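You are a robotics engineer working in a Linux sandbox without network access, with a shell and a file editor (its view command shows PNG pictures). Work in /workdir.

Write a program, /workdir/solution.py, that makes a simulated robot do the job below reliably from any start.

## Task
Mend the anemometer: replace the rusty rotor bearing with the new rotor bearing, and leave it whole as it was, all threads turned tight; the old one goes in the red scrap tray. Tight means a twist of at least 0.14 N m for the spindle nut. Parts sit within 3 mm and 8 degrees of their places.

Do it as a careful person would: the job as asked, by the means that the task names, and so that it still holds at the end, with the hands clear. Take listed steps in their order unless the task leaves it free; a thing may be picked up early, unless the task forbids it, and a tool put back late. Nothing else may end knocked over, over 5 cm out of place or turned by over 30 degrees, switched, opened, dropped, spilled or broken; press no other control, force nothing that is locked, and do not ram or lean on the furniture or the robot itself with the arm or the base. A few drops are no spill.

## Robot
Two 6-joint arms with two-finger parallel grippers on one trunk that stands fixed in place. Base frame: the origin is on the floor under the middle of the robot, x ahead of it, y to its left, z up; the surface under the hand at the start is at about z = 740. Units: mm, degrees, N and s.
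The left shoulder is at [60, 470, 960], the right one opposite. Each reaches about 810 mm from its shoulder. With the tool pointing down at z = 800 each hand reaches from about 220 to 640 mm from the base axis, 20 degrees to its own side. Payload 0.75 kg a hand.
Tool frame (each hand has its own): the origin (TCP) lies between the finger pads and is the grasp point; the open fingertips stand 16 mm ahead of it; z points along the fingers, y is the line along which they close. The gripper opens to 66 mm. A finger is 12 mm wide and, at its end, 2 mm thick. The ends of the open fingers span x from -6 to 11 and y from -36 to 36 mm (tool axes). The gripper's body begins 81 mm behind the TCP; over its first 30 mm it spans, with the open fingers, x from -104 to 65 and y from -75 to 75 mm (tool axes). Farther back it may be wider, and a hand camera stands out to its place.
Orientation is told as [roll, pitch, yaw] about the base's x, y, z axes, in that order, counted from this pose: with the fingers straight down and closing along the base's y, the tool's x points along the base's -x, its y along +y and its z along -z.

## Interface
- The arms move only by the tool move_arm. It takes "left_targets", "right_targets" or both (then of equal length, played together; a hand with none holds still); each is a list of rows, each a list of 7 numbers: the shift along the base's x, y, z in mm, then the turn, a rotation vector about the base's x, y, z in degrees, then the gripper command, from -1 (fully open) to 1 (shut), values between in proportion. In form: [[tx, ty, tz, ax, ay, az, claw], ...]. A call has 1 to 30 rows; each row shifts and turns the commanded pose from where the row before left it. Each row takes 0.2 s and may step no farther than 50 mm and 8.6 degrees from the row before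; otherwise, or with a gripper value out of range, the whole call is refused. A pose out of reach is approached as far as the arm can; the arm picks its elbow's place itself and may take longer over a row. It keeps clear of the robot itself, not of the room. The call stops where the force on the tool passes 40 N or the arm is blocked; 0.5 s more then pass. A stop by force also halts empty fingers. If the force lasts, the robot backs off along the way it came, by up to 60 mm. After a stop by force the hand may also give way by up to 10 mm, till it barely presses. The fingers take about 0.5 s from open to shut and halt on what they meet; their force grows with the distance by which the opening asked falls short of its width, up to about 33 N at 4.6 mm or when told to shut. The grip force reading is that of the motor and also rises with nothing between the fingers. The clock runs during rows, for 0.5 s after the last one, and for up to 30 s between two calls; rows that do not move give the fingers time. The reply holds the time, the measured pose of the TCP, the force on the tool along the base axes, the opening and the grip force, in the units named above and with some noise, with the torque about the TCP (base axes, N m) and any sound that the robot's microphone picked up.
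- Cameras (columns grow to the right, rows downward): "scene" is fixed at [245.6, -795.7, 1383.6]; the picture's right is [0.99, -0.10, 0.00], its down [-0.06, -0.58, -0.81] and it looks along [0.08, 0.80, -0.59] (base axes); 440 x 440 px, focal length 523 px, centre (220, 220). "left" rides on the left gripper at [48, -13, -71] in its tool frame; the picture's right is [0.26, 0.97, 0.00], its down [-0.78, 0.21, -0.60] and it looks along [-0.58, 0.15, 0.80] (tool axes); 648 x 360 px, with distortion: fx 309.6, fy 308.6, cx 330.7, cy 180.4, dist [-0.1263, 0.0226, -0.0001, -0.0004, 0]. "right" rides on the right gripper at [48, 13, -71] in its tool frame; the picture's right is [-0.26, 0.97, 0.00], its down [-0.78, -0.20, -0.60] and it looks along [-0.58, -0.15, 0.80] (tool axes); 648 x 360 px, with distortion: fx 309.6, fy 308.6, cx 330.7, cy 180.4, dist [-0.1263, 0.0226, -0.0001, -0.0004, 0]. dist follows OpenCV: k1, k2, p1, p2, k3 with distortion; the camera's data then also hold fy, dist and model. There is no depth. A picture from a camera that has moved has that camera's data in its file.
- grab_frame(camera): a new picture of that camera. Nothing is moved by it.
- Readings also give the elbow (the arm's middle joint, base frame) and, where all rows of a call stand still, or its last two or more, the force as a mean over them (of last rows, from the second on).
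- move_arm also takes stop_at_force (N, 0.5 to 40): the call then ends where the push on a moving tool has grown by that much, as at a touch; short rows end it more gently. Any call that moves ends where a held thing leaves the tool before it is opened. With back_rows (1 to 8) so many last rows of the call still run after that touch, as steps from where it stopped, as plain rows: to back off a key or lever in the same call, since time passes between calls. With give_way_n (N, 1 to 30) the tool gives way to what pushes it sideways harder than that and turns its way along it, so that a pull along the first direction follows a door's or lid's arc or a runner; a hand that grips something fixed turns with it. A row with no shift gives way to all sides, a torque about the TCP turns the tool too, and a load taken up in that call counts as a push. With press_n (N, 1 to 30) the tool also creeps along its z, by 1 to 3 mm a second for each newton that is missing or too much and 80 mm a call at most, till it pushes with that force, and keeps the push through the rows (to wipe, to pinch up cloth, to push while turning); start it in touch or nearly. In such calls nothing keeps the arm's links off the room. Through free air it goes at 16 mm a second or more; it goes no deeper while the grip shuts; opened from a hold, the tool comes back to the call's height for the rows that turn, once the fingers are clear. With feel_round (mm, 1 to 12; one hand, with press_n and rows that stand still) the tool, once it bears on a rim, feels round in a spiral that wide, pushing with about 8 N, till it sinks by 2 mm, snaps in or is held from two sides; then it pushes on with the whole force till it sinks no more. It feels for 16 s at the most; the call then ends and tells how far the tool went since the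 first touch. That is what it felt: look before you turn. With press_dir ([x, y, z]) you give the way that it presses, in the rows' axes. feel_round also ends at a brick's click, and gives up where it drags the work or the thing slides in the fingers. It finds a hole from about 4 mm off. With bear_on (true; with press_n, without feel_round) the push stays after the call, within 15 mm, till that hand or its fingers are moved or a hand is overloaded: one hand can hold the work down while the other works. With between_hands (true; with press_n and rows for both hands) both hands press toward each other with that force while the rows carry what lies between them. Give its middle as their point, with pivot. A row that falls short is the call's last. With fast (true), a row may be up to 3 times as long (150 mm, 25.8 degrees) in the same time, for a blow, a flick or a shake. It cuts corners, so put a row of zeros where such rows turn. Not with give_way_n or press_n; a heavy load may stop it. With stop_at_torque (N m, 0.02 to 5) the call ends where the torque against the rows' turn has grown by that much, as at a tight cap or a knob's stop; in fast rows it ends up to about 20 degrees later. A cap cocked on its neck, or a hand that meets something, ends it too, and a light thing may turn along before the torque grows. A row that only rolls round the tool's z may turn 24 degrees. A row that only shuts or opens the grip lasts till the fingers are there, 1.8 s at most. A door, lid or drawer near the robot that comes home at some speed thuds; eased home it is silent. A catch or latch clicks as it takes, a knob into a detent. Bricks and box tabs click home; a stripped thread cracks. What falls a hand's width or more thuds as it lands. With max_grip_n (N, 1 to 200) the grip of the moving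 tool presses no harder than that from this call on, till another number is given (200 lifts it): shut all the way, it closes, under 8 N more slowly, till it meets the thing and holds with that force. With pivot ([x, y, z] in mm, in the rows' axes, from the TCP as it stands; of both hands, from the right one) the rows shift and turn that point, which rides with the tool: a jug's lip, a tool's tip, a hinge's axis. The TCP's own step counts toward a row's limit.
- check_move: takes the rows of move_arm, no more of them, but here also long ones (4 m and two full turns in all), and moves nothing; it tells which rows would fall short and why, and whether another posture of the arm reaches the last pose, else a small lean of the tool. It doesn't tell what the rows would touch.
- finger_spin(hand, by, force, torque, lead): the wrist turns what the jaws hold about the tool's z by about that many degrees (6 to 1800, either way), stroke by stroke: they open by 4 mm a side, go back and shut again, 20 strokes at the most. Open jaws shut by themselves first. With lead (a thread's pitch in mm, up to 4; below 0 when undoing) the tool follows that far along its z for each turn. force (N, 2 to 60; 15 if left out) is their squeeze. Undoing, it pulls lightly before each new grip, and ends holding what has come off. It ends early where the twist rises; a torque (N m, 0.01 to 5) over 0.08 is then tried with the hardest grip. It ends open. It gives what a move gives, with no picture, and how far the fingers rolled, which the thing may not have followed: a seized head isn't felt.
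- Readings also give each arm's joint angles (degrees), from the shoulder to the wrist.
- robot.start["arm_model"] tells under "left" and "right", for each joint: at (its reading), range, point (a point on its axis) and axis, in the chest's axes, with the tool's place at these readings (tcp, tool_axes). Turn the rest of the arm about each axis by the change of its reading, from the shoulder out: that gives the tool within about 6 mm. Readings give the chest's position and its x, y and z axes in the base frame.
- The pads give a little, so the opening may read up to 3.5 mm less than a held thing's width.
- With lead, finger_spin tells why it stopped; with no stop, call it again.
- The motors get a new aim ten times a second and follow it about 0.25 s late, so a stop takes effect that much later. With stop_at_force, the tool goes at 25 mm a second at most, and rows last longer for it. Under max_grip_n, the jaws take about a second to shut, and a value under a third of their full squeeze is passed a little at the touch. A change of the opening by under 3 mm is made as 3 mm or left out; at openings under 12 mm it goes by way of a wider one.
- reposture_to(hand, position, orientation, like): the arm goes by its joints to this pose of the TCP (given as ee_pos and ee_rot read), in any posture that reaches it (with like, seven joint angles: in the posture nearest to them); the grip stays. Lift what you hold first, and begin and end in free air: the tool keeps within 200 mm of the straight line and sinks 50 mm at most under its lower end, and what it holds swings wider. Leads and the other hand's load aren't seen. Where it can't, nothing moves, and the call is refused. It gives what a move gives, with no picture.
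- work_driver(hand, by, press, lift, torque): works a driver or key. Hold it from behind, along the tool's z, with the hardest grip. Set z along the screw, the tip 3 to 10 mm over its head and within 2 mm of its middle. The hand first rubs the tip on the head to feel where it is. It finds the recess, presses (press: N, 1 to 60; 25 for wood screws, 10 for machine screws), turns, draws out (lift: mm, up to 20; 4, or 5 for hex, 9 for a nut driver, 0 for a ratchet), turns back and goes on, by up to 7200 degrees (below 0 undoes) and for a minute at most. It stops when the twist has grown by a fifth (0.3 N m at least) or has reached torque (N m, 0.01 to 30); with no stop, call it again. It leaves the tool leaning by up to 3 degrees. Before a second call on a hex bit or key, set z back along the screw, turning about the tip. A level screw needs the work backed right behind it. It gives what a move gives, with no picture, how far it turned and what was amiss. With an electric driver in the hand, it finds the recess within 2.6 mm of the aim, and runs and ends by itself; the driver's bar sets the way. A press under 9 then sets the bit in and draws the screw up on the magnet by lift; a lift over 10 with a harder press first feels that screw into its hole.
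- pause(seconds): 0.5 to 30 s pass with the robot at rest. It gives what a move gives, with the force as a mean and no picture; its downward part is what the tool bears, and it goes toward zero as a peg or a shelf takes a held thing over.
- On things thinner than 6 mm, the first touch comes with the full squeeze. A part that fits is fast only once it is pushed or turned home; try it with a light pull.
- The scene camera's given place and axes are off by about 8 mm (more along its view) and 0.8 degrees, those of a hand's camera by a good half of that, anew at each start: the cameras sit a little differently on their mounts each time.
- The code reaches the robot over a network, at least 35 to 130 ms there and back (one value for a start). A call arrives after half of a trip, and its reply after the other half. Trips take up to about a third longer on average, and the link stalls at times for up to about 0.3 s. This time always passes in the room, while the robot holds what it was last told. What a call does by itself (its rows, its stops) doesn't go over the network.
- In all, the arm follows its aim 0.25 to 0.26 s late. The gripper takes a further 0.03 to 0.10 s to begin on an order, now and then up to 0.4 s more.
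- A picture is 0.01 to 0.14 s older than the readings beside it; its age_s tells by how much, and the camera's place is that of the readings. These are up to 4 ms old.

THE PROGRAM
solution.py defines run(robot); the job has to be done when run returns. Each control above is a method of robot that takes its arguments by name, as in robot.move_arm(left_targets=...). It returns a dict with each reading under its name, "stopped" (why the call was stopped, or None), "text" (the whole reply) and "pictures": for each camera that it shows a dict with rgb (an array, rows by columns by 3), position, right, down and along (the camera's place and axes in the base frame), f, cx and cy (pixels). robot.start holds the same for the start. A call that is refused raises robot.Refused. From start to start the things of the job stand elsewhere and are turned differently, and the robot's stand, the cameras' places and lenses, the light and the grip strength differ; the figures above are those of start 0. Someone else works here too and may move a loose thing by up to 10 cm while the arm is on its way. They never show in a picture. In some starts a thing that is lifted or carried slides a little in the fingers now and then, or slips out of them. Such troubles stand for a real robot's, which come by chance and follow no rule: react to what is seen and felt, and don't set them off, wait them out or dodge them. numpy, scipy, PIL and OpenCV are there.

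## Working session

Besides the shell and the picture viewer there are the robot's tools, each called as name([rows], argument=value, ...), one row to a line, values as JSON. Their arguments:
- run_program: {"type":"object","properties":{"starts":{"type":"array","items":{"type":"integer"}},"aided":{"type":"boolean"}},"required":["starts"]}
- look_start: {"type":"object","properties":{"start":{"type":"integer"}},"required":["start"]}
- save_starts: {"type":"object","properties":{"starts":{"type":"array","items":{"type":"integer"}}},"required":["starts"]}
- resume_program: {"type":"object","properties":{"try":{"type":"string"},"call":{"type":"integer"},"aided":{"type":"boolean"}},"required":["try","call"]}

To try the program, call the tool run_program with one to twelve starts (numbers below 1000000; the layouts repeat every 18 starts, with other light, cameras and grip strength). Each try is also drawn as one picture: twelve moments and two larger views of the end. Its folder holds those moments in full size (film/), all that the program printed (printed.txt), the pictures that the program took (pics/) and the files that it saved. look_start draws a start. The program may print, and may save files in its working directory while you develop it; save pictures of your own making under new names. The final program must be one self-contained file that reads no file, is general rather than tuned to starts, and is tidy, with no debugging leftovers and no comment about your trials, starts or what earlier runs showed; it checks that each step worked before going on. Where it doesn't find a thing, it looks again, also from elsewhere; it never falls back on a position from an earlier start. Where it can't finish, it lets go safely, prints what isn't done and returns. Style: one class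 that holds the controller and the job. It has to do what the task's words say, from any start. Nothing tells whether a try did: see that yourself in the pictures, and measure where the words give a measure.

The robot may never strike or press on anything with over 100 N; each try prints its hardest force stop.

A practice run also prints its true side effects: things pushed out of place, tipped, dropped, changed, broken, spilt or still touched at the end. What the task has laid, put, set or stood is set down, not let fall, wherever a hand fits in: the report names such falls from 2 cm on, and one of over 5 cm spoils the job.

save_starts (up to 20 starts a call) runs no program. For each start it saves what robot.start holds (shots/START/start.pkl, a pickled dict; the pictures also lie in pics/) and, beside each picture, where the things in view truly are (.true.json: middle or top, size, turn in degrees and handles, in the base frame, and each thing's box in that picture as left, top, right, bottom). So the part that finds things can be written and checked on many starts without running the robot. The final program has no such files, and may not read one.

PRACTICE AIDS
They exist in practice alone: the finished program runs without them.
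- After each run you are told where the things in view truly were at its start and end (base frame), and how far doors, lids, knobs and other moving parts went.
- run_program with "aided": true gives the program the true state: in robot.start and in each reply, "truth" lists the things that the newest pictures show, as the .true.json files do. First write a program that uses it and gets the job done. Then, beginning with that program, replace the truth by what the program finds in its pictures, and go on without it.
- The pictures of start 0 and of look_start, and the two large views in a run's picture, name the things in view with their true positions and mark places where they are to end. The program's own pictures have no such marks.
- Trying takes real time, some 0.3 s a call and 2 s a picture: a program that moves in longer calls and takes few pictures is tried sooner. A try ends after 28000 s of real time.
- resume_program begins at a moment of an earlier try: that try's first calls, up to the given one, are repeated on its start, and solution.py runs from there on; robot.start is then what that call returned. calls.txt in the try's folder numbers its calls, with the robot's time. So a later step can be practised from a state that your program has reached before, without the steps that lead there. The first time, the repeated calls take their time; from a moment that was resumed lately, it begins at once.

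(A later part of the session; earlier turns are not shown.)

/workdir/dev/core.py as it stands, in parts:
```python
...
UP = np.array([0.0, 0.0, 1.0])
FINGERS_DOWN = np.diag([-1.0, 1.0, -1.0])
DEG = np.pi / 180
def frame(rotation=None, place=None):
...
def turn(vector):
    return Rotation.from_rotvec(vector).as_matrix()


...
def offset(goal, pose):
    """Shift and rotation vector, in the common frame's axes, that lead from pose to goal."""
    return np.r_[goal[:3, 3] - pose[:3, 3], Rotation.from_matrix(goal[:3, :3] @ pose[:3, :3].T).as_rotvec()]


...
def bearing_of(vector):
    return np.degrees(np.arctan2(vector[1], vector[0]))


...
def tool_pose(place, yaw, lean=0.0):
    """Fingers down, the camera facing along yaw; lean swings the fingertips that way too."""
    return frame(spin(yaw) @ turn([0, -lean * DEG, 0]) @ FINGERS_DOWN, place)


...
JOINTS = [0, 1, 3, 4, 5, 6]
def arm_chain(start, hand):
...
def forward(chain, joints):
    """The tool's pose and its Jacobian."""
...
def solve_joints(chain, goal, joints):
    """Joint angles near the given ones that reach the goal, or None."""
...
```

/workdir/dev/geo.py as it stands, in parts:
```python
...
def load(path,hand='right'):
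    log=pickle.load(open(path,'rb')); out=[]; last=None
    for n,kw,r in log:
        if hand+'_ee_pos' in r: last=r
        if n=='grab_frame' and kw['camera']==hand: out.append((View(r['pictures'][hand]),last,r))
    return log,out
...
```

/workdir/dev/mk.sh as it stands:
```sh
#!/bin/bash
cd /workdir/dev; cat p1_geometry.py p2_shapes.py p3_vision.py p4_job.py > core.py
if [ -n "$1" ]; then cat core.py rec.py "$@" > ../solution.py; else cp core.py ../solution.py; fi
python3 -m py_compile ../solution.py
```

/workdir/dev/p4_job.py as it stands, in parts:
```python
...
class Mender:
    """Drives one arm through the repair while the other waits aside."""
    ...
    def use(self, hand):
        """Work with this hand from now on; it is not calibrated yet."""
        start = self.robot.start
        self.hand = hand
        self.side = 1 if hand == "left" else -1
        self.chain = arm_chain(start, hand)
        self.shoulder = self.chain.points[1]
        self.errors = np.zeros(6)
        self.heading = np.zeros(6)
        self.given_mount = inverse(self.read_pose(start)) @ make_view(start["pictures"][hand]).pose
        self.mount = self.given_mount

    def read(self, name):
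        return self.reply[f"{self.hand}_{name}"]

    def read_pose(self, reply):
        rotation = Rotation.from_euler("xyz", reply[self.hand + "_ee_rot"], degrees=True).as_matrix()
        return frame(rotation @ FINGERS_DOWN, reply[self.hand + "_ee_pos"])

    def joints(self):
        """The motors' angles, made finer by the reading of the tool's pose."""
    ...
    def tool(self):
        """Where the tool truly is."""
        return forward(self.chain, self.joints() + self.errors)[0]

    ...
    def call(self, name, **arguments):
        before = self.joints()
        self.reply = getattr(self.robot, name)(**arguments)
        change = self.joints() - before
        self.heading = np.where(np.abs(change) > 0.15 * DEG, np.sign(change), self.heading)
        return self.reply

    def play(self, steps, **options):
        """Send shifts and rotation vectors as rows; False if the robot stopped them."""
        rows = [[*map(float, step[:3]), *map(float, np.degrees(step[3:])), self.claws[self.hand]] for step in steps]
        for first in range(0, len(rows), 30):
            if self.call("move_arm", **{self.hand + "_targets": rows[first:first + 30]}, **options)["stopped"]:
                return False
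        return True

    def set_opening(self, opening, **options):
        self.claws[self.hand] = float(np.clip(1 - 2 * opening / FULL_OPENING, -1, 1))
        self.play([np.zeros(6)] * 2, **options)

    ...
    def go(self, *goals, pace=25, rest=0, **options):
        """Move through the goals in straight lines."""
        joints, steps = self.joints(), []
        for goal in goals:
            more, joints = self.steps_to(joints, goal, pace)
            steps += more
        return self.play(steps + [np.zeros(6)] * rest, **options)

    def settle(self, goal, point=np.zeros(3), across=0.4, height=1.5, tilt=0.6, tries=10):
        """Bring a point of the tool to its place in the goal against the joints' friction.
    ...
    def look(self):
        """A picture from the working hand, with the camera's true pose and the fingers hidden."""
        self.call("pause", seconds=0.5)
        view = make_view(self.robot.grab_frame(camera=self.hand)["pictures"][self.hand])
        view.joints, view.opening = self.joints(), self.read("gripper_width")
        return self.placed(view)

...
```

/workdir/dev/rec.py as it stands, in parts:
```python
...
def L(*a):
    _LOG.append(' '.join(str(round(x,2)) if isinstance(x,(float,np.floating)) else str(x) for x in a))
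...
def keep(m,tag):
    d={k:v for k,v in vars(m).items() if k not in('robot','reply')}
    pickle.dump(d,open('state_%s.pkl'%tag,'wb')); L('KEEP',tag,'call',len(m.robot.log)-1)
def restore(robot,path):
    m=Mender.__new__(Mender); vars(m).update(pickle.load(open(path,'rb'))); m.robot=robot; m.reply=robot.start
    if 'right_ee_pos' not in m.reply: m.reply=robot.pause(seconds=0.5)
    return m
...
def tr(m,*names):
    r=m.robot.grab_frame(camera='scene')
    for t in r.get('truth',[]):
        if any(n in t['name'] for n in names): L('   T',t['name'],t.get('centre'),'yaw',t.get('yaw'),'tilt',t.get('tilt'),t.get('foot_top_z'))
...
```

```bash
cd /workdir/dev; cat > t11.py <<'EOF'
import sys,pickle
from core import *
np.set_printoptions(precision=2,suppress=True,linewidth=190)
log=pickle.load(open(sys.argv[1],'rb')); hand=sys.argv[2]; a,b=int(sys.argv[3]),int(sys.argv[4])
st=log[0][2]; ch=arm_chain(st,hand)
def rp(r): return frame(Rotation.from_euler("xyz", r[hand + "_ee_rot"], degrees=True).as_matrix()@FINGERS_DOWN,r[hand+'_ee_pos'])
cmd=rp(st); q=np.radians(st[hand+'_joint angles'])[JOINTS]; qc=q.copy()
for i,(n,kw,r) in enumerate(log):
    if n!='move_arm' or hand+'_targets' not in kw: continue
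    for row in kw[hand+'_targets']:
        cmd=frame(turn(np.radians(row[3:6]))@cmd[:3,:3],cmd[:3,3]+row[:3])
    q=solve_joints(ch,rp(r),np.radians(r[hand+'_joint angles'])[JOINTS]); qn=solve_joints(ch,cmd,q)
    if a<=i<=b: print(i,len(kw[hand+'_targets']),'dcmd',np.degrees(qn-qc),'meas-cmd',np.degrees(q-qn),offset(rp(r),cmd)[:3])
    qc=qn
EOF
python3 t11.py ../runs/006_start3/log.pkl right 0 75
```

```text
2 7 dcmd [  6.25  18.74 -14.27   0.    -5.44 -39.82] meas-cmd [-0.24 -0.58  1.23  0.3  -0.04  0.09] [-2.79 -4.25 -1.59]
5 7 dcmd [  3.86  12.64 -18.06   1.16   5.98  48.52] meas-cmd [-0.02 -0.5   1.05 -0.49 -0.52 -0.03] [ 0.23 -2.71 -0.95]
8 4 dcmd [ -3.54  11.82 -15.73   1.19   3.78  24.01] meas-cmd [ 0.03 -0.44  1.16 -0.71 -0.58 -0.34] [ 0.58 -2.52 -1.78]
11 8 dcmd [ -0.8   -3.95   8.25   0.2   -3.65 -56.48] meas-cmd [-0.04  0.86  1.3   0.31 -0.91 -0.04] [ -1.96  -1.08 -14.95]
14 6 dcmd [ -0.78 -32.13  47.54  -0.49 -17.3  -15.78] meas-cmd [-0.22  1.27 -0.62  0.86  0.35 -0.4 ] [ 0.36  2.17 -5.92]
17 7 dcmd [ -5.32  20.83 -33.06   0.13  12.37 -50.63] meas-cmd [-0.45  0.3   0.07  1.03  0.79 -0.27] [-2.04 -2.21 -2.9 ]
20 4 dcmd [  4.59  13.01 -18.8   -1.02   5.46 -20.58] meas-cmd [-0.53  0.64 -0.57  1.27  1.36 -0.27] [-1.67 -2.76 -3.11]
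23 8 dcmd [ 0.41 -8.2  15.85 -1.15 -6.11 50.57] meas-cmd [-0.52  1.57 -0.16  1.06  0.47 -0.95] [ -0.66  -2.16 -13.55]
26 4 dcmd [-0.21 -4.26  0.65  0.3   2.31 20.97] meas-cmd [-0.31  1.16  0.38  0.79 -0.4  -0.59] [ -0.02  -0.08 -12.47]
27 3 dcmd [-0.43  0.    4.98  0.8  -4.97 -0.31] meas-cmd [-0.01  1.18  0.32  0.3  -0.17 -0.14] [ -1.59  -0.24 -12.29]
28 2 dcmd [-0.6   0.    0.    0.5  -0.33 -0.55] meas-cmd [-0.2   1.02  0.69  0.6  -0.42 -0.42] [ -1.52  -1.11 -12.73]
29 2 dcmd [ 0.8   0.    0.   -0.42 -0.13  0.29] meas-cmd [-0.43  1.04  0.61  1.03 -0.25 -0.34] [ -1.3   -1.72 -12.48]
30 2 dcmd [-0.    0.    0.01 -0.49 -0.1   0.02] meas-cmd [-0.41  1.02  0.6   0.92 -0.14 -0.15] [ -1.41  -2.12 -12.32]
31 2 dcmd [-0.   -0.    0.    0.17 -0.11 -0.17] meas-cmd [-0.36  1.03  0.78  0.75 -0.42 -0.14] [ -1.17  -2.08 -13.34]
32 2 dcmd [ 1.53 -8.48  9.22  0.25 -0.29  1.56] meas-cmd [-0.47  0.82  0.59  0.6  -0.5  -0.31] [ 0.88 -1.84 -9.91]
33 3 dcmd [ 0.08  1.07  3.78  0.18 -4.38  0.17] meas-cmd [-0.32 -0.34  0.37  0.43  0.1  -0.26] [-0.43 -2.24  0.99]
34 4 dcmd [-0.    1.98  0.03 -0.24 -0.52  0.16] meas-cmd [-0.32 -0.81  0.77  0.72 -0.22 -0.35] [-1.47 -1.87  2.92]
35 3 dcmd [-0.   -0.   -1.57 -0.2   0.77  0.03] meas-cmd [-0.29 -0.68  1.25  0.7  -0.32 -0.39] [-2.93 -3.2  -0.51]
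36 2 dcmd [ 0.   -1.06  1.51 -0.03 -0.43  0.1 ] meas-cmd [-0.32  0.47 -0.12  0.74  0.28 -0.51] [-0.34 -0.56 -3.28]
37 4 dcmd [  0.27  17.16 -35.09   0.35  17.52   0.05] meas-cmd [-0.46 -0.91  1.92  0.43 -0.78 -0.01] [-0.09 -4.32 -1.26]
38 3 dcmd [ 0.18  0.97  3.38  0.31 -3.98 -0.21] meas-cmd [-0.4  -1.07  1.32  0.51 -0.69 -0.07] [ 0.44 -2.64  3.48]
39 2 dcmd [-0.   -0.    0.92 -0.31 -0.43  0.11] meas-cmd [-0.37 -0.54  1.37  0.85 -0.65 -0.16] [-1.15 -2.05 -1.87]
40 3 dcmd [ 0.    0.05 -1.91 -0.34  0.9   0.07] meas-cmd [-0.35 -0.57  1.95  0.97 -0.83 -0.18] [-2.42 -2.57 -4.59]
41 2 dcmd [ 0.   -0.04  1.15 -0.15  0.08  0.08] meas-cmd [-0.37 -0.47  1.6   0.84 -1.06 -0.29] [-0.69 -1.67 -3.81]
42 3 dcmd [-0.    0.05 -1.54  0.27  0.46  0.07] meas-cmd [-0.36 -0.63  1.91  0.65 -0.78 -0.33] [-1.54 -3.37 -3.85]
43 3 dcmd [ 0.   -0.06  1.7   0.07 -0.64  0.08] meas-cmd [-0.38 -0.48  0.81  0.6  -0.42 -0.44] [ 0.4  -1.85  0.45]
44 2 dcmd [-0.    0.   -0.    0.09 -0.09  0.07] meas-cmd [-0.34 -0.5   0.89  0.5  -0.39 -0.47] [ 0.11 -2.11  0.25]
45 2 dcmd [ 0.03 -5.59  5.43  0.28 -0.18  0.1 ] meas-cmd [-0.34  1.09  0.4   0.57 -0.08 -0.14] [ -0.09  -1.84 -12.24]
46 2 dcmd [-0.01 -1.31  4.73 -0.07 -4.83 -0.3 ] meas-cmd [-0.34  1.45  0.02  0.7   0.37 -0.19] [ -0.88  -1.94 -13.54]
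47 2 dcmd [-0.    0.04 -1.1  -0.25  0.13 -0.  ] meas-cmd [-0.35  1.15  1.13  0.93 -0.12 -0.22] [ -2.94  -3.21 -16.68]
48 2 dcmd [ 0.   -0.   -0.   -0.08  0.25  0.01] meas-cmd [-0.32  0.79  1.08  0.99 -0.46 -0.19] [ -2.24  -1.7  -13.07]
49 3 dcmd [ 0.   -0.08  1.79 -0.14 -0.61  0.04] meas-cmd [-0.34  0.69  0.97  0.76 -0.54 -0.24] [ -1.2   -2.   -11.46]
50 2 dcmd [-0.    1.25 -2.25  0.37  0.82  0.01] meas-cmd [-0.31 -0.51  1.19  0.46 -0.17 -0.2 ] [-1.58 -3.56 -1.37]
51 3 dcmd [ 0.   -0.04  2.33  0.14 -1.31  0.  ] meas-cmd [-0.3  -0.41  0.63  0.64 -0.31 -0.26] [-0.34 -1.26  0.65]
52 2 dcmd [-0.    0.01 -1.23 -0.3   0.35  0.07] meas-cmd [-0.3  -0.48  1.29  0.72 -0.53 -0.31] [-1.78 -2.35 -2.18]
53 2 dcmd [-0.    0.51 -0.64  0.02  0.92  0.04] meas-cmd [-0.31 -0.66  1.45  0.72 -0.59 -0.33] [-1.94 -2.58 -1.28]
54 2 dcmd [ 1.14  2.03 -8.29  0.09  6.36  1.08] meas-cmd [-0.43 -0.88  2.18  0.64 -1.14 -0.21] [-0.76 -3.57 -3.01]
55 3 dcmd [ 0.13 -0.03  4.5   0.08 -4.47  0.01] meas-cmd [-0.45 -0.36  0.01  0.53  0.02 -0.21] [ 1.86 -1.51  3.48]
56 2 dcmd [ 0.    0.01  1.22  0.26 -0.4  -0.07] meas-cmd [-0.41 -0.41  0.76  0.63 -0.54 -0.05] [ 0.76 -1.65  0.01]
57 3 dcmd [-0.    0.01 -1.48 -0.4   0.53 -0.14] meas-cmd [-0.38 -0.01  0.21  0.71  0.17 -0.03] [-0.05 -1.74 -0.95]
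58 2 dcmd [ 0.   -1.43  2.75 -0.05 -1.33  0.05] meas-cmd [-0.43  1.44 -0.38  0.81  0.33 -0.16] [  0.52  -1.24 -11.5 ]
59 3 dcmd [ 0.   -0.65 -1.16 -0.   -0.05  0.07] meas-cmd [-0.41  1.6   0.73  0.66 -0.06 -0.22] [ -0.97  -3.48 -18.94]
60 2 dcmd [ 0.    0.04 -0.69  0.22  0.81  0.08] meas-cmd [-0.39  1.35  1.06  0.52 -0.62 -0.26] [ -0.14  -2.93 -18.37]
61 2 dcmd [ 0.    0.   -0.01 -0.12  0.26  0.07] meas-cmd [-0.41  1.1   1.31  0.76 -0.58 -0.35] [ -1.27  -3.2  -17.26]
62 2 dcmd [ 0.   -0.02  0.36 -0.1  -0.65  0.07] meas-cmd [-0.4   1.18  0.77  0.74 -0.09 -0.31] [ -1.08  -3.02 -15.18]
63 2 dcmd [-0.   -0.02  0.43  0.01 -0.33 -0.03] meas-cmd [-0.43  1.14  0.69  0.71 -0.45 -0.32] [  0.21  -2.14 -14.4 ]
64 2 dcmd [-0.   -0.   -0.01  0.2   0.5  -0.02] meas-cmd [-0.39  1.17  0.55  0.54 -0.34 -0.25] [  0.46  -2.23 -13.92]
65 3 dcmd [-5.6  -7.61  8.84  0.22 -1.15 -5.63] meas-cmd [-0.29  1.2   0.21  0.49  0.06 -0.06] [ -0.13  -1.34 -11.83]
66 3 dcmd [-0.09  0.52  4.31 -0.08 -4.87 -0.16] meas-cmd [-0.18  0.57  0.13  0.61  0.22 -0.14] [-1.44 -0.69 -5.75]
67 3 dcmd [-0.    1.45 -0.92 -0.46 -0.08  0.21] meas-cmd [-0.26 -0.18  0.64  0.87 -0.09 -0.52] [-2.11 -1.05 -1.65]
68 3 dcmd [ 0.   -0.01  1.17  0.03  0.26  0.25] meas-cmd [-0.28 -0.13  0.2   0.81 -0.23 -0.58] [-0.15  0.26  0.19]
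69 2 dcmd [-0.    0.   -1.24  0.19  0.16  0.03] meas-cmd [-0.3  -0.08  0.64  0.73  0.17 -0.63] [-2.25 -2.31 -2.49]
70 1 dcmd [-0.02  0.12 -4.72  0.01  4.57 -0.04] meas-cmd [-0.39 -0.22  0.66  0.71  0.12 -0.55] [-1.46 -2.7  -1.41]
71 3 dcmd [ 0.09  0.69  3.8   0.01 -4.34  0.03] meas-cmd [-0.51 -0.55 -0.03  0.73  0.59 -0.64] [ 0.23 -2.62  5.16]
72 2 dcmd [ 0.42  0.02  1.22 -0.01 -1.06  0.05] meas-cmd [-0.6  -0.52  0.51  0.75 -0.07 -0.51] [ 0.73 -3.16  2.15]
73 3 dcmd [-0.51 -0.01 -1.37 -0.02  0.74 -0.15] meas-cmd [-0.28 -0.44  1.61  0.87 -0.51 -0.56] [-3.88 -2.88 -4.32]
74 2 dcmd [-0.    0.01 -0.46 -0.26  0.54  0.08] meas-cmd [-0.3  -0.54  1.63  1.04 -0.82 -0.63] [-3.31 -1.86 -3.5 ]
75 2 dcmd [ 0.    0.   -0.   -0.02  0.33  0.04] meas-cmd [-0.29 -0.52  1.58  0.84 -1.02 -0.23] [-2.21 -1.67 -3.39]
```

```bash
cd /workdir/dev; cat > e3.py <<'EOF'
def roll(m,deg,step=8.0,rise=0.0,**o):
    """deg>0: counter-clockwise seen from above"""
    n=int(np.ceil(abs(deg)/step)); z=-m.read_pose(m.reply)[:3,2]
    return m.play([np.r_[z*rise/n,z*deg/n*DEG]]*n+[np.zeros(6)]*2,**o)
def job(robot):
    m=restore(robot,'/workdir/runs/007_start3/state_nut.pkl'); st(m,'start')
    j6=np.degrees(m.joints()[5]); roll(m,j6-150,20); st(m,'wound')
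    g=m.tool(); g=tool_pose(m.body[:3,3]+[0,0,131],bearing_of(-g[:3,0])); L(m.settle(g,UP*5,across=0.7,height=2,tilt=0.8)); st(m,'settled')
    for k in range(5):
        m.set_opening(0,max_grip_n=20); st(m,'grip')
        if k==0:
            for i in range(6): roll(m,5,2.5); st(m,'  small')
            roll(m,270,rise=1)
        else: roll(m,300,15,rise=1)
        st(m,'rolled'); tr(m,'nut','cup','body','cowl')
        m.set_opening(38); st(m,'open')
        roll(m,-300,22); st(m,'back'); tr(m,'nut')
        if k in(2,4): m.look()
EOF
./mk.sh e3.py
```

```text
(no output)
```

resume_program(try="007_start3", call=42, aided=true)

```text
start 3: the program ran to its end; ended at 108 s after 44 calls; force stops 0; side effects: none; picture: runs/008_start3/film.png
truly, at the start (base frame, mm): new rotor bearing middle [341.0, -169.0, 757.0], turned 69.0 degrees; cup rotor middle [447.0, -79.0, 836.0], turned -90.0 degrees; rain cowl middle [450.0, -60.0, 853.0], turned -90.0 degrees; spindle nut middle [450.0, -60.0, 870.0], turned -90.0 degrees; rusty rotor bearing middle [450.0, -60.0, 819.0], turned -90.0 degrees; red scrap tray inside top [472.0, -237.0, 754.0], turned -94.0 degrees; scrap tray middle [472.0, -237.0, 764.0], turned -94.0 degrees; anemometer body middle [450.0, -60.0, 811.0], turned -90.0 degrees; anemometer kit board middle [420.0, -60.0, 749.0], turned -90.0 degrees; anemometer leaflet middle [698.0, -155.0, 873.0], turned -90.0 degrees
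truly, at the end (base frame, mm): new rotor bearing middle [341.0, -169.0, 757.0], turned 69.0 degrees; cup rotor middle [447.0, -79.0, 836.0], turned -90.0 degrees; rain cowl middle [450.0, -61.0, 853.0], turned -90.0 degrees; spindle nut middle [450.0, -60.0, 872.0], turned 99.0 degrees; red scrap tray inside top [472.0, -237.0, 754.0], turned -94.0 degrees; anemometer body middle [450.0, -60.0, 811.0], turned -90.0 degrees; anemometer kit board middle [420.0, -60.0, 749.0], turned -90.0 degrees; scrap tray middle [472.0, -237.0, 764.0], turned -94.0 degrees; anemometer leaflet middle [698.0, -155.0, 873.0], turned -90.0 degrees
```

```bash
cd /workdir/runs; d=$(ls -d 0* | tail -1); echo $d; cut -c1-220 $d/dbg.txt
```

```text
008_start3
start #0 t 48.3 tool-body [  0.63   0.55 132.93] z [-0.03 -0.33] yaw 45.76 F [-3.4 -2.6  0.1] T [-0.05  0.11  0.04] w 45.9 g 0.0
wound #1 t 50.8 tool-body [  2.19   2.1  137.2 ] z [1.35 2.35] yaw -103.36 F [-8.3 -8.6 -1. ] T [ 0.07 -0.16  0.02] w 45.9 g 0.1
True
settled #3 t 53.4 tool-body [  0.23   0.47 132.31] z [-0.56  0.15] yaw -103.41 F [-1.  -0.2 -3.4] T [ 0.15 -0.1  -0.02] w 45.9 g 0.0
grip #4 t 55.1 tool-body [  0.33   0.76 132.6 ] z [-0.59  0.05] yaw -103.21 F [ 6.5  7.3 -0.3] T [-0.12  0.2   0.05] w 26.9 g 18.6
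  small #5 t 57.0 tool-body [  0.04   0.98 133.08] z [-0.46 -0.16] yaw -98.61 F [-2.1 -1.8 -2.9] T [ 0.15 -0.09 -0.03] w 25.8 g 19.3
  small #6 t 58.4 tool-body [ -0.17   0.76 133.55] z [-0.19 -0.28] yaw -93.61 F [-5.2 -5.8 -4.5] T [ 0.16 -0.04  0.  ] w 25.5 g 17.7
  small #7 t 60.3 tool-body [  0.22   1.14 133.41] z [-0.01 -0.67] yaw -89.4 F [4.3 6.  1.1] T [-0.17  0.15 -0.16] w 25.2 g 19.7
  small #8 t 61.6 tool-body [  0.12   0.63 133.8 ] z [ 0.1  -0.56] yaw -85.51 F [ 1.7  3.7 -0.7] T [-0.15  0.11 -0.24] w 25.2 g 19.7
  small #9 t 63.0 tool-body [  0.22   0.63 133.87] z [ 0.32 -0.87] yaw -80.1 F [-1.5  0.5 -1.3] T [-0.05 -0.12 -0.24] w 25.2 g 19.2
  small #10 t 64.4 tool-body [  0.09   0.6  133.85] z [ 0.39 -0.84] yaw -74.9 F [0.7 2.  0.1] T [-0.17  0.11 -0.18] w 25.2 g 19.5
rolled #12 t 72.7 tool-body [  1.12   0.75 135.46] z [0.15 2.84] yaw -163.86 F [8.9 8.4 2.3] T [-0.06  0.17 -0.04] w 25.5 g 20.3
   T cup rotor [447.0, -79.0, 836.0] yaw -89.0 tilt 0 [815.0, 857.0]
   T rain cowl [450.0, -60.0, 853.0] yaw -89.0 tilt 0 [846.0, 860.0]
   T spindle nut [450.0, -60.0, 871.0] yaw -164.0 tilt 0 [861.0, 881.0]
   T anemometer body [450.0, -60.0, 811.0] yaw -89.0 tilt 0 [750.0, 871.0]
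open #14 t 74.0 tool-body [  1.54   0.66 135.77] z [0.05 2.83] yaw -163.56 F [-0.3  0.9 -1.6] T [0.07 0.   0.01] w 38.4 g 0.1
back #15 t 77.7 tool-body [  2.56   1.36 134.67] z [2.55 2.15] yaw -103.48 F [10.8 11.1  0.3] T [-0.1   0.15  0.  ] w 38.4 g 0.2
   T spindle nut [450.0, -60.0, 871.0] yaw -164.0 tilt 0 [861.0, 881.0]
grip #17 t 79.2 tool-body [  0.96   1.56 134.17] z [2.57 2.21] yaw -103.87 F [ 8.4  8.9 -0.6] T [-0.02  0.09 -0.01] w 26.9 g 19.5
rolled #18 t 81.5 tool-body [  1.04  -0.58 138.64] z [6.68 3.59] yaw 26.59 F [-5.5 -5.6 -8.1] T [ 0.14 -0.09 -0.04] w 25.5 g 17.8
   T cup rotor [448.0, -79.0, 837.0] yaw -90.0 tilt 1 [814.0, 859.0]
   T rain cowl [451.0, -60.0, 854.0] yaw -90.0 tilt 1 [846.0, 861.0]
   T spindle nut [452.0, -60.0, 873.0] yaw -21.0 tilt 1 [862.0, 883.0]
   T anemometer body [451.0, -60.0, 811.0] yaw -90.0 tilt 1 [750.0, 873.0]
open #20 t 83.7 tool-body [ -0.45  -0.23 138.1 ] z [6.95 3.82] yaw 26.67 F [-0.4 -0.6  1.5] T [-0.14  0.05 -0.01] w 38.4 g 0.2
back #21 t 85.0 tool-body [  1.52  -1.33 146.77] z [5.44 4.36] yaw -15.79 F [-3.6 -4.2  0.2] T [ 0.17 -0.07  0.04] w 38.4 g 0.1
   T spindle nut [450.0, -60.0, 872.0] yaw -21.0 tilt 0 [862.0, 882.0]
grip #23 t 87.0 tool-body [  0.63  -0.19 145.98] z [5.38 4.49] yaw -15.8 F [1.5 0.6 3. ] T [-0.15  0.1   0.04] w 0.0 g 22.9
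rolled #24 t 88.8 tool-body [ -1.86  -1.25 146.18] z [6.58 4.28] yaw 55.82 F [-2.6 -2.3  0.5] T [ 0.07 -0.1  -0.02] w 0.0 g 23.2
   T cup rotor [446.0, -79.0, 836.0] yaw -90.0 tilt 0 [815.0, 857.0]
   T rain cowl [450.0, -60.0, 853.0] yaw -90.0 tilt 0 [846.0, 860.0]
   T spindle nut [450.0, -60.0, 872.0] yaw -20.0 tilt 0 [862.0, 882.0]
   T anemometer body [450.0, -60.0, 811.0] yaw -90.0 tilt 0 [750.0, 871.0]
open #26 t 90.0 tool-body [ -2.37  -0.82 146.58] z [6.58 4.31] yaw 56.0 F [-1.2 -1.9  0.6] T [ 0.09 -0.09 -0.01] w 38.1 g 0.1
back #27 t 91.6 tool-body [ -3.45  -3.52 136.85] z [6.75 6.1 ] yaw -19.26 F [-1.4 -0.3 -2.5] T [ 0.15 -0.08  0.04] w 38.1 g 0.4
   T spindle nut [450.0, -60.0, 872.0] yaw -20.0 tilt 0 [862.0, 882.0]
grip #31 t 94.4 tool-body [-10.15   4.21 139.13] z [6.67 5.6 ] yaw -18.37 F [-0.3  2.9 -0.4] T [ 0.12 -0.04  0.02] w 20.1 g 18.9
rolled #32 t 96.9 tool-body [ -4.35  -9.11 141.37] z [8.47 5.78] yaw 63.2 F [-4.6 -5.6 -0.6] T [ 0.01  0.03 -0.01] w 15.0 g 17.1
   T cup rotor [447.0, -78.0, 837.0] yaw -90.0 tilt 1 [815.0, 860.0]
   T rain cowl [450.0, -58.0, 854.0] yaw -90.0 tilt 1 [847.0, 861.0]
   T spindle nut [450.0, -57.0, 873.0] yaw 75.0 tilt 1 [863.0, 884.0]
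   T anemometer body [450.0, -59.0, 812.0] yaw -90.0 tilt 1 [750.0, 873.0]
open #34 t 98.6 tool-body [ -4.06 -10.14 141.57] z [8.51 5.85] yaw 63.11 F [-2.8 -3.2 -1.3] T [ 0.07 -0.03 -0.02] w 37.7 g 0.1
back #35 t 99.8 tool-body [ -7.1   -7.29 142.53] z [7.52 6.99] yaw 6.2 F [-2.  -1.3 -0.9] T [ 0.12 -0.01  0.05] w 37.7 g 0.3
   T spindle nut [450.0, -60.0, 872.0] yaw 74.0 tilt 0 [862.0, 882.0]
grip #37 t 101.9 tool-body [-14.74  -1.42 143.38] z [7.83 7.14] yaw 6.58 F [-2.7 -0.9  6.8] T [-0.14  0.15 -0.02] w 0.0 g 25.7
rolled #38 t 103.5 tool-body [-12.87  -5.44 143.94] z [9.16 6.48] yaw 70.66 F [-3.6 -1.9  1. ] T [ 0.05 -0.11 -0.01] w 0.0 g 25.3
   T cup rotor [447.0, -79.0, 836.0] yaw -90.0 tilt 0 [815.0, 857.0]
   T rain cowl [450.0, -61.0, 853.0] yaw -90.0 tilt 0 [846.0, 860.0]
   T spindle nut [450.0, -60.0, 872.0] yaw 81.0 tilt 0 [862.0, 882.0]
   T anemometer body [450.0, -60.0, 811.0] yaw -90.0 tilt 0 [750.0, 871.0]
open #40 t 105.1 tool-body [-20.43  -0.1  149.71] z [9.35 6.35] yaw 71.14 F [-4.  -0.3  7.4] T [-0.2  -0.07 -0.04] w 37.1 g 0.1
back #41 t 106.4 tool-body [ -7.46 -11.32 144.63] z [8.6  7.01] yaw 26.98 F [-2.4 -3.2  1. ] T [ 0.09 -0.07 -0.02] w 38.1 g 0.1
   T spindle nut [450.0, -60.0, 872.0] yaw 99.0 tilt 0 [862.0, 882.0]
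```

```bash
cd /workdir/runs/008_start3; python3 - <<'EOF'
import pickle,numpy as np
log=pickle.load(open('log.pkl','rb'))
for i in (11,15,18,21,24):
    n,kw,r=log[i]
    print(i,n,len(kw['right_targets']),np.round(kw['right_targets'][0],2),r['right_joint angles'],[l for l in r['text'].split('\n') if not l.startswith(('left','right','chest','time'))],[k for k in r if not k.startswith(('left','right','chest','time'))])
EOF
```

```text
11 move_arm 30 [ 0.   -0.    0.03  0.27 -0.25  7.93  1.  ] [46.1, 55.2, 0.0, 33.7, 0.4, 95.0, -117.0] [] ['stopped', 'text', 'truth', 'pictures']
15 move_arm 16 [  0.     0.     0.    -0.62  -0.71 -21.41  -0.15] [45.4, 55.0, 0.0, 34.6, 2.2, 94.2, 150.1] [] ['stopped', 'text', 'truth', 'pictures']
18 move_arm 22 [ 0.    0.    0.05  1.09  0.33 14.96  1.  ] [44.7, 63.8, 0.0, 16.8, 4.1, 107.1, 19.8] [] ['stopped', 'text', 'truth', 'pictures']
21 move_arm 16 [  0.     0.     0.    -3.16  -1.08 -21.17  -0.15] [45.1, 63.9, 0.0, 14.8, 2.7, 108.6, 62.1] [] ['stopped', 'text', 'truth', 'pictures']
24 move_arm 22 [1.000e-02 0.000e+00 5.000e-02 1.800e+00 9.400e-01 1.486e+01 1.000e+00] [45.1, 64.4, 0.0, 14.0, 3.5, 109.7, -9.0] [] ['stopped', 'text', 'truth', 'pictures']
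```

```bash
cd /workdir/dev; python3 - <<'EOF'
s=open('p4_job.py').read()
s=s.replace("""        self.heading = np.zeros(6)
        self.given""","""        self.heading = np.zeros(6)
        self.aim = self.read_pose(self.reply)
        self.given""")
s=s.replace("""            if self.call("move_arm", **{self.hand + "_targets": rows[first:first + 30]}, **options)["stopped"]:
                return False
""","""            if self.call("move_arm", **{self.hand + "_targets": rows[first:first + 30]}, **options)["stopped"]:
                return False
            for step in steps[first:first + 30]:
                self.aim = frame(turn(step[3:]) @ self.aim[:3, :3], self.aim[:3, 3] + step[:3])
""")
open('p4_job.py','w').write(s)
EOF
cat > ex.py <<'EOF'
def roll(m,deg,step=8.0,rise=0.0,**o):
    """deg>0: counter-clockwise seen from above"""
    n=int(np.ceil(abs(deg)/step)); z=-m.aim[:3,2]
    return m.play([np.r_[UP*rise/n,z*deg/n*DEG]]*n+[np.zeros(6)]*2,**o)
def aim_of(path,upto,hand):
    log=pickle.load(open(path,'rb')); r=log[0][2]
    cmd=frame(Rotation.from_euler("xyz", r[hand + "_ee_rot"], degrees=True).as_matrix()@FINGERS_DOWN,r[hand+'_ee_pos'])
    for n,kw,r in log[:upto+1]:
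        for row in kw.get(hand+'_targets',[]): cmd=frame(turn(np.radians(row[3:6]))@cmd[:3,:3],cmd[:3,3]+row[:3])
    return cmd
def lag(m): return offset(m.read_pose(m.reply),m.aim)*U
EOF
cat > e3.py <<'EOF'
def job(robot):
    m=restore(robot,'/workdir/runs/007_start3/state_nut.pkl'); m.aim=aim_of('/workdir/runs/007_start3/log.pkl',42,'right'); st(m,'start'); L(lag(m))
    j6=np.degrees(m.joints()[5]); roll(m,j6-150,20); st(m,'wound')
    g=m.tool(); g=tool_pose(m.body[:3,3]+[0,0,131],bearing_of(-g[:3,0])); L(m.settle(g,UP*5,across=0.7,height=2,tilt=0.8)); st(m,'settled')
    for k in range(7):
        m.set_opening(0,max_grip_n=20); st(m,'grip')
        roll(m,300,15,rise=1.0)
        st(m,'rolled'); L(lag(m)); tr(m,'nut','body')
        m.set_opening(38)
        roll(m,-300,22); st(m,'back'); tr(m,'nut')
        m.look(); m.call('pause',seconds=0.5); keep(m,'s%d'%k)
EOF
./mk.sh ex.py e3.py
```

```text
(no output)
```

resume_program(try="007_start3", call=42, aided=true)

```text
start 3: the program ran to its end; ended at 154 s after 74 calls; force stops 0; side effects: none; picture: runs/009_start3/film.png
truly, at the start (base frame, mm): new rotor bearing middle [341.0, -169.0, 757.0], turned 69.0 degrees; cup rotor middle [447.0, -79.0, 836.0], turned -90.0 degrees; rain cowl middle [450.0, -60.0, 853.0], turned -90.0 degrees; spindle nut middle [450.0, -60.0, 870.0], turned -90.0 degrees; rusty rotor bearing middle [450.0, -60.0, 819.0], turned -90.0 degrees; red scrap tray inside top [472.0, -237.0, 754.0], turned -94.0 degrees; scrap tray middle [472.0, -237.0, 764.0], turned -94.0 degrees; anemometer body middle [450.0, -60.0, 811.0], turned -90.0 degrees; anemometer kit board middle [420.0, -60.0, 749.0], turned -90.0 degrees; anemometer leaflet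 middle [698.0, -155.0, 873.0], turned -90.0 degrees
truly, at the end (base frame, mm): new rotor bearing middle [341.0, -169.0, 757.0], turned 69.0 degrees; cup rotor middle [446.0, -79.0, 836.0], turned -90.0 degrees; rain cowl middle [450.0, -60.0, 853.0], turned -90.0 degrees; spindle nut middle [450.0, -60.0, 870.0], turned -89.0 degrees; anemometer body middle [450.0, -60.0, 811.0], turned -90.0 degrees; anemometer kit board middle [420.0, -60.0, 749.0], turned -90.0 degrees; scrap tray middle [472.0, -237.0, 764.0], turned -94.0 degrees; anemometer leaflet middle [698.0, -155.0, 873.0], turned -90.0 degrees
```

```bash
cd /workdir/runs; d=$(ls -d 0* | tail -1); echo $d; cut -c1-220 $d/dbg.txt
```

```text
009_start3
start #0 t 48.3 tool-body [  0.63   0.55 132.93] z [-0.03 -0.33] yaw 45.76 F [-3.4 -2.6  0.1] T [-0.05  0.11  0.04] w 45.9 g 0.0
[-4.65 -2.66 -7.43 -0.13  1.23  0.22]
wound #1 t 50.8 tool-body [  4.04   0.65 137.6 ] z [-0.94  1.48] yaw -103.62 F [-7.8 -8.3 -0.9] T [ 0.08 -0.15  0.02] w 45.9 g 0.1
False
settled #11 t 62.1 tool-body [  0.95   1.67 135.89] z [-0.51 -0.06] yaw -103.74 F [-2.5 -2.8 -3.5] T [ 0.09 -0.14  0.02] w 45.9 g 0.0
grip #12 t 63.9 tool-body [  0.71   3.34 136.36] z [-0.51 -0.4 ] yaw -103.44 F [ 2.9  3.5 -0.8] T [ 0.08  0.12 -0.05] w 26.2 g 18.5
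  #13 move_arm STOPPED stopped in row 6 (right hand): the held thing left the tool; the commanded pose is now the measured one
rolled #13 t 66.3 tool-body [ -6.75  10.16 141.04] z [-0.91 -1.93] yaw -22.75 F [-2.3 -0.1  1.4] T [ 0.   -0.05 -0.05] w 0.0 g 26.3
[-10.42   3.92  -7.55  -0.29  -4.16  80.51]
   T spindle nut [454.0, -60.0, 872.0] yaw -90.0 tilt 2 [861.0, 882.0]
   T anemometer body [452.0, -60.0, 812.0] yaw -90.0 tilt 2 [750.0, 874.0]
back #16 t 69.3 tool-body [ -2.16   6.28 144.63] z [-0.6  -1.46] yaw -128.34 F [-4.8 -5.7 -0.4] T [ 0.04 -0.16 -0.01] w 38.1 g 0.2
   T spindle nut [450.0, -60.0, 870.0] yaw -90.0 tilt 0 [860.0, 880.0]
KEEP s0 call 20
grip #21 t 73.2 tool-body [  2.03   2.24 144.55] z [-0.69 -1.39] yaw -129.24 F [-2.1 -3.7 -0.1] T [ 0.   -0.08 -0.08] w 25.2 g 19.1
  #22 move_arm STOPPED stopped in row 5 (right hand): the held thing left the tool; the commanded pose is now the measured one
rolled #22 t 75.3 tool-body [ -8.71  14.62 141.23] z [-0.83 -2.02] yaw -56.53 F [ 0.8  0.7 -0.2] T [-0.07 -0.04  0.  ] w 0.0 g 25.1
[-12.42   8.32  -7.35  -0.99   1.49 -13.11]
   T spindle nut [449.0, -59.0, 870.0] yaw -89.0 tilt 0 [860.0, 880.0]
   T anemometer body [449.0, -59.0, 811.0] yaw -90.0 tilt 0 [750.0, 871.0]
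back #25 t 78.0 tool-body [ -6.41  16.11 144.67] z [-1.4  -2.41] yaw -126.39 F [3.5 4.  1.4] T [-0.04  0.11  0.12] w 38.1 g 0.0
   T spindle nut [448.0, -65.0, 873.0] yaw -90.0 tilt 3 [862.0, 884.0]
KEEP s1 call 29
grip #30 t 82.4 tool-body [ -2.82  13.07 145.46] z [-1.43 -2.53] yaw -127.5 F [3.1 2.2 1. ] T [ 0.03 -0.13  0.  ] w 0.0 g 8.7
rolled #31 t 87.4 tool-body [ -7.62  14.47 145.2 ] z [-0.55 -1.99] yaw 172.3 F [-0.6 -1.1 -0.2] T [-0.06  0.12 -0.01] w 0.0 g 8.8
[ -11.32    8.22   -4.35   -1.79    8.88 -144.03]
   T spindle nut [449.0, -60.0, 870.0] yaw -89.0 tilt 0 [860.0, 880.0]
   T anemometer body [449.0, -60.0, 811.0] yaw -90.0 tilt 0 [750.0, 871.0]
back #34 t 92.6 tool-body [ -5.91  15.49 145.75] z [-1.15 -2.24] yaw -126.62 F [-0.6 -1.6 -1.1] T [ 0.19 -0.14  0.11] w 38.1 g 0.3
   T spindle nut [448.0, -65.0, 873.0] yaw -90.0 tilt 2 [862.0, 883.0]
KEEP s2 call 38
grip #39 t 97.1 tool-body [ -3.24  13.25 145.27] z [-1.36 -2.12] yaw -127.52 F [ 1.9  1.4 -0.5] T [ 0.17 -0.18 -0.01] w 0.0 g 13.9
rolled #40 t 102.0 tool-body [ -6.92  13.17 147.12] z [-0.61 -1.77] yaw 172.39 F [-3.3 -4.  -0.6] T [-0.06  0.06 -0.02] w 0.0 g 14.3
[ -10.62    6.92   -3.45   -1.8     8.58 -143.94]
   T spindle nut [449.0, -60.0, 870.0] yaw -89.0 tilt 0 [860.0, 880.0]
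   T anemometer body [449.0, -60.0, 811.0] yaw -90.0 tilt 0 [750.0, 871.0]
back #43 t 107.5 tool-body [ -5.82  15.38 146.25] z [-1.21 -2.18] yaw -126.22 F [6.2 6.2 0.9] T [-0.06 -0.01  0.11] w 38.1 g 0.3
   T spindle nut [448.0, -65.0, 873.0] yaw -89.0 tilt 2 [862.0, 883.0]
KEEP s3 call 47
grip #48 t 111.9 tool-body [ -5.63  14.06 146.35] z [-1.1  -1.95] yaw -127.63 F [5.  5.1 0.9] T [ 0.09 -0.14  0.  ] w 0.0 g 12.6
rolled #49 t 116.9 tool-body [ -7.61  13.46 147.7 ] z [-0.4 -1.7] yaw 172.48 F [-5.2 -4.6 -1. ] T [ 0.09 -0.07 -0.01] w 0.0 g 13.1
[ -11.32    7.22   -3.85   -2.1     8.58 -143.85]
   T spindle nut [450.0, -60.0, 870.0] yaw -89.0 tilt 0 [860.0, 880.0]
   T anemometer body [450.0, -60.0, 811.0] yaw -90.0 tilt 0 [750.0, 871.0]
back #52 t 122.3 tool-body [ -6.52  13.56 147.32] z [-0.66 -1.75] yaw -126.96 F [3.4 3.7 0.3] T [-0.18  0.07  0.03] w 38.1 g 0.0
   T spindle nut [450.0, -60.0, 870.0] yaw -89.0 tilt 0 [860.0, 880.0]
KEEP s4 call 56
grip #57 t 126.8 tool-body [ -6.71  13.66 147.11] z [-0.59 -1.82] yaw -127.25 F [-0.6  0.1 -0.2] T [ 0.   -0.05  0.01] w 0.0 g 18.8
rolled #58 t 131.8 tool-body [ -7.02  13.16 148.31] z [-0.49 -1.69] yaw 172.58 F [4.2 6.  0.9] T [-0.14  0.07 -0.03] w 0.0 g 18.9
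[ -10.72    6.92   -4.25   -1.99    8.51 -143.75]
   T spindle nut [450.0, -60.0, 870.0] yaw -89.0 tilt 0 [860.0, 880.0]
   T anemometer body [450.0, -60.0, 811.0] yaw -90.0 tilt 0 [750.0, 871.0]
back #61 t 137.2 tool-body [ -7.71  12.36 146.5 ] z [-0.33 -1.49] yaw -126.77 F [-0.9 -1.1 -0.5] T [0.04 0.06 0.03] w 38.1 g 0.1
   T spindle nut [450.0, -60.0, 870.0] yaw -89.0 tilt 0 [860.0, 880.0]
KEEP s5 call 65
grip #66 t 141.7 tool-body [ -7.03  10.94 145.7 ] z [-0.22 -1.35] yaw -127.27 F [-4.3 -4.  -2.3] T [ 0.02 -0.1  -0.02] w 0.0 g 19.1
rolled #67 t 146.6 tool-body [ -5.81  12.76 152.53] z [-0.7  -1.74] yaw 172.66 F [3.3 3.  1.1] T [-0.18  0.06 -0.02] w 0.0 g 18.6
[  -9.52    6.52   -1.05   -1.7     8.5  -143.64]
   T spindle nut [450.0, -60.0, 870.0] yaw -89.0 tilt 0 [860.0, 880.0]
   T anemometer body [450.0, -60.0, 811.0] yaw -90.0 tilt 0 [750.0, 871.0]
back #70 t 152.1 tool-body [ -7.01  11.86 148.52] z [-0.49 -1.38] yaw -127.07 F [ 0.6 -0.9 -1.3] T [0.05 0.04 0.  ] w 38.1 g 0.1
   T spindle nut [450.0, -60.0, 870.0] yaw -89.0 tilt 0 [860.0, 880.0]
KEEP s6 call 74
```

```bash
cd /workdir/dev; cat > t12.py <<'EOF'
import sys,pickle
from core import *
np.set_printoptions(precision=2,suppress=True,linewidth=190)
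log=pickle.load(open(sys.argv[1],'rb')); hand=sys.argv[2]
st=log[0][2]; ch=arm_chain(st,hand)
def rp(r): return frame(Rotation.from_euler("xyz", r[hand + "_ee_rot"], degrees=True).as_matrix()@FINGERS_DOWN,r[hand+'_ee_pos'])
cmd=rp(st); E=[];T=[];Q=[]
for i,(n,kw,r) in enumerate(log):
    if n not in('move_arm','pause') : continue
    for row in kw.get(hand+'_targets',[]):
        cmd=frame(turn(np.radians(row[3:6]))@cmd[:3,:3],cmd[:3,3]+row[:3])
    q=solve_joints(ch,rp(r),np.radians(r[hand+'_joint angles'])[JOINTS]); qn=solve_joints(ch,cmd,q)
    J=forward(ch,q)[1]; tau=J.T@np.r_[np.array(r[hand+'_force'])/1000,r[hand+'_torque']]
    E.append(np.degrees(qn-q));T.append(tau);Q.append(q)
    if 27<=i<=45: print(i,n[:4],'cmd-meas',E[-1],'tau',tau)
E=np.array(E);T=np.array(T)
for j in range(6):
    A=np.c_[E[:,j],np.ones(len(E))]; c=np.linalg.lstsq(A,T[:,j],rcond=None)[0]
    print(j,'slope',c,'corr',np.corrcoef(E[:,j],T[:,j])[0,1].round(2),'std e',E[:,j].std().round(2),'std tau',T[:,j].std().round(3),'res',(T[:,j]-A@c).std().round(3))
EOF
python3 t12.py ../runs/006_start3/log.pkl right
```

```text
27 move cmd-meas [ 0.01 -1.18 -0.32 -0.3   0.17  0.14] tau [-0.02 -0.66 -2.94 -0.06 -2.18 -0.03]
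28 move cmd-meas [ 0.2  -1.02 -0.69 -0.6   0.42  0.42] tau [-0.25 -0.23 -2.14 -0.13 -1.66 -0.04]
29 move cmd-meas [ 0.43 -1.04 -0.61 -1.03  0.25  0.34] tau [-0.45  1.4   0.5  -0.13 -0.37  0.  ]
30 move cmd-meas [ 0.41 -1.02 -0.6  -0.92  0.14  0.15] tau [ 0.28  0.61 -0.5   0.17 -0.77 -0.05]
31 move cmd-meas [ 0.36 -1.03 -0.78 -0.75  0.42  0.14] tau [ 0.08 -0.06 -2.06  0.1  -1.72 -0.02]
32 move cmd-meas [ 0.47 -0.82 -0.59 -0.6   0.5   0.31] tau [-0.28 -0.23 -2.47 -0.13 -1.86 -0.02]
33 move cmd-meas [ 0.32  0.34 -0.37 -0.43 -0.1   0.26] tau [-0.02 -0.59 -1.01 -0.04 -0.42 -0.01]
34 move cmd-meas [ 0.32  0.81 -0.77 -0.72  0.22  0.35] tau [ 0.02 -0.99 -0.03  0.04  0.44  0.01]
35 move cmd-meas [ 0.29  0.68 -1.25 -0.7   0.32  0.39] tau [0.27 0.58 2.23 0.15 1.39 0.02]
36 move cmd-meas [ 0.32 -0.47  0.12 -0.74 -0.28  0.51] tau [-0.24 -0.26 -1.32 -0.05 -0.82  0.01]
37 move cmd-meas [ 0.46  0.91 -1.92 -0.43  0.78  0.01] tau [-0.14  1.4   2.65 -0.14  2.06 -0.02]
38 move cmd-meas [ 0.4   1.07 -1.32 -0.51  0.69  0.07] tau [-0.05 -1.78 -1.01 -0.04  0.    0.04]
39 move cmd-meas [ 0.37  0.54 -1.37 -0.85  0.65  0.16] tau [-0.12 -0.88 -1.12 -0.08 -0.61 -0.02]
40 move cmd-meas [ 0.35  0.57 -1.95 -0.97  0.83  0.18] tau [-0.08  1.58  2.63 -0.01  1.83  0.01]
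41 move cmd-meas [ 0.37  0.47 -1.6  -0.84  1.06  0.29] tau [-0.22 -0.93 -1.36 -0.1  -0.91 -0.01]
42 move cmd-meas [ 0.36  0.63 -1.91 -0.65  0.78  0.33] tau [ 0.04  1.22  2.41 -0.07  1.81  0.01]
43 move cmd-meas [ 0.38  0.48 -0.81 -0.6   0.42  0.44] tau [ 0.2  -0.89 -1.08  0.04 -0.59 -0.02]
44 move cmd-meas [ 0.34  0.5  -0.89 -0.5   0.39  0.47] tau [ 0.14 -0.32  0.46  0.04  0.66 -0.  ]
45 move cmd-meas [ 0.34 -1.09 -0.4  -0.57  0.08  0.14] tau [-0.54 -0.17 -2.63 -0.22 -2.52  0.01]
0 slope [-0.21  0.04] corr -0.09 std e 0.13 std tau 0.292 res 0.29
1 slope [0.02 0.05] corr 0.02 std e 0.72 std tau 0.859 res 0.859
2 slope [-1.07 -0.86] corr -0.36 std e 0.64 std tau 1.895 res 1.767
3 slope [-0.09 -0.07] corr -0.26 std e 0.36 std tau 0.12 res 0.115
4 slope [-0.04 -0.06] corr -0.02 std e 0.49 std tau 1.431 res 1.431
5 slope [-0. -0.] corr -0.05 std e 0.2 std tau 0.019 res 0.019
```

```bash
cd /workdir/dev; cat > e4.py <<'EOF'
def job(robot):
    m=Mender(robot); m.use('left'); m.go(tool_pose([280,380,1080],0)); m.use('right')
    m.go(tool_pose([400,-110,920],45))
    def show(tag):
        q=m.joints(); qc=solve_joints(m.chain,m.aim,q)
        L(tag,'lag',lag(m),'dq',np.degrees(q-qc),'F',np.array(m.read('force')))
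    Z=np.zeros(6)
    show('go')
    for k in range(2): m.call('pause',seconds=2); show('pause')
    for k in range(5): m.play([np.r_[0.01,0,0,0,0,0],Z]); show('tiny')
    for k in range(5): m.play([np.r_[1,0,0,0,0,0],Z]); show('x1')
    for k in range(4): m.play([np.r_[0.1,0,0,0,0,0]]*10); show('x.1*10')
    for k in range(4): m.play([np.r_[1,0,0,0,0,0],Z],stop_at_force=30); show('slow')
    for k in range(6): m.play([np.r_[0,0,-2,0,0,0],Z]); show('z-2')
    for k in range(6): m.play([np.r_[0,0,2,0,0,0],Z]); show('z+2')
    for k in range(4): m.play([np.r_[0,0,a,0,0,0] for a in (-8,-4,8,8,4,-8,-8,6,6,-4,-4,3,3,-2)]); show('dither')
    p=m.read_pose(m.reply); m.call('reposture_to',hand='right',position=[400,-110,920],orientation=[0,0,-90]); m.aim=tool_pose([400,-110,920],-90); show('repost')
    for k in range(7): roll(m,40); show('roll')
    for k in range(7): roll(m,-40); show('rollb')
EOF
./mk.sh ex.py e4.py
```

```text
(no output)
```

run_program(starts=[3], aided=true)

```text
start 3: the program ran to its end; ended at 90 s after 53 calls; force stops 0; side effects: none; picture: runs/010_start3/film.png
truly, at the start (base frame, mm): new rotor bearing middle [341.0, -169.0, 757.0], turned 69.0 degrees; cup rotor middle [447.0, -79.0, 836.0], turned -90.0 degrees; rain cowl middle [450.0, -60.0, 853.0], turned -90.0 degrees; spindle nut middle [450.0, -60.0, 870.0], turned -90.0 degrees; rusty rotor bearing middle [450.0, -60.0, 819.0], turned -90.0 degrees; red scrap tray inside top [472.0, -237.0, 754.0], turned -94.0 degrees; scrap tray middle [472.0, -237.0, 764.0], turned -94.0 degrees; anemometer body middle [450.0, -60.0, 811.0], turned -90.0 degrees; anemometer kit board middle [420.0, -60.0, 749.0], turned -90.0 degrees; anemometer leaflet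 middle [698.0, -155.0, 873.0], turned -90.0 degrees
truly, at the end (base frame, mm): new rotor bearing middle [341.0, -169.0, 757.0], turned 69.0 degrees; cup rotor middle [447.0, -79.0, 836.0], turned -90.0 degrees; rain cowl middle [450.0, -60.0, 853.0], turned -90.0 degrees; spindle nut middle [450.0, -60.0, 870.0], turned -90.0 degrees; red scrap tray inside top [472.0, -237.0, 754.0], turned -94.0 degrees; anemometer body middle [450.0, -60.0, 811.0], turned -90.0 degrees; anemometer kit board middle [420.0, -60.0, 749.0], turned -90.0 degrees; scrap tray middle [472.0, -237.0, 764.0], turned -94.0 degrees; anemometer leaflet middle [698.0, -155.0, 873.0], turned -90.0 degrees
```

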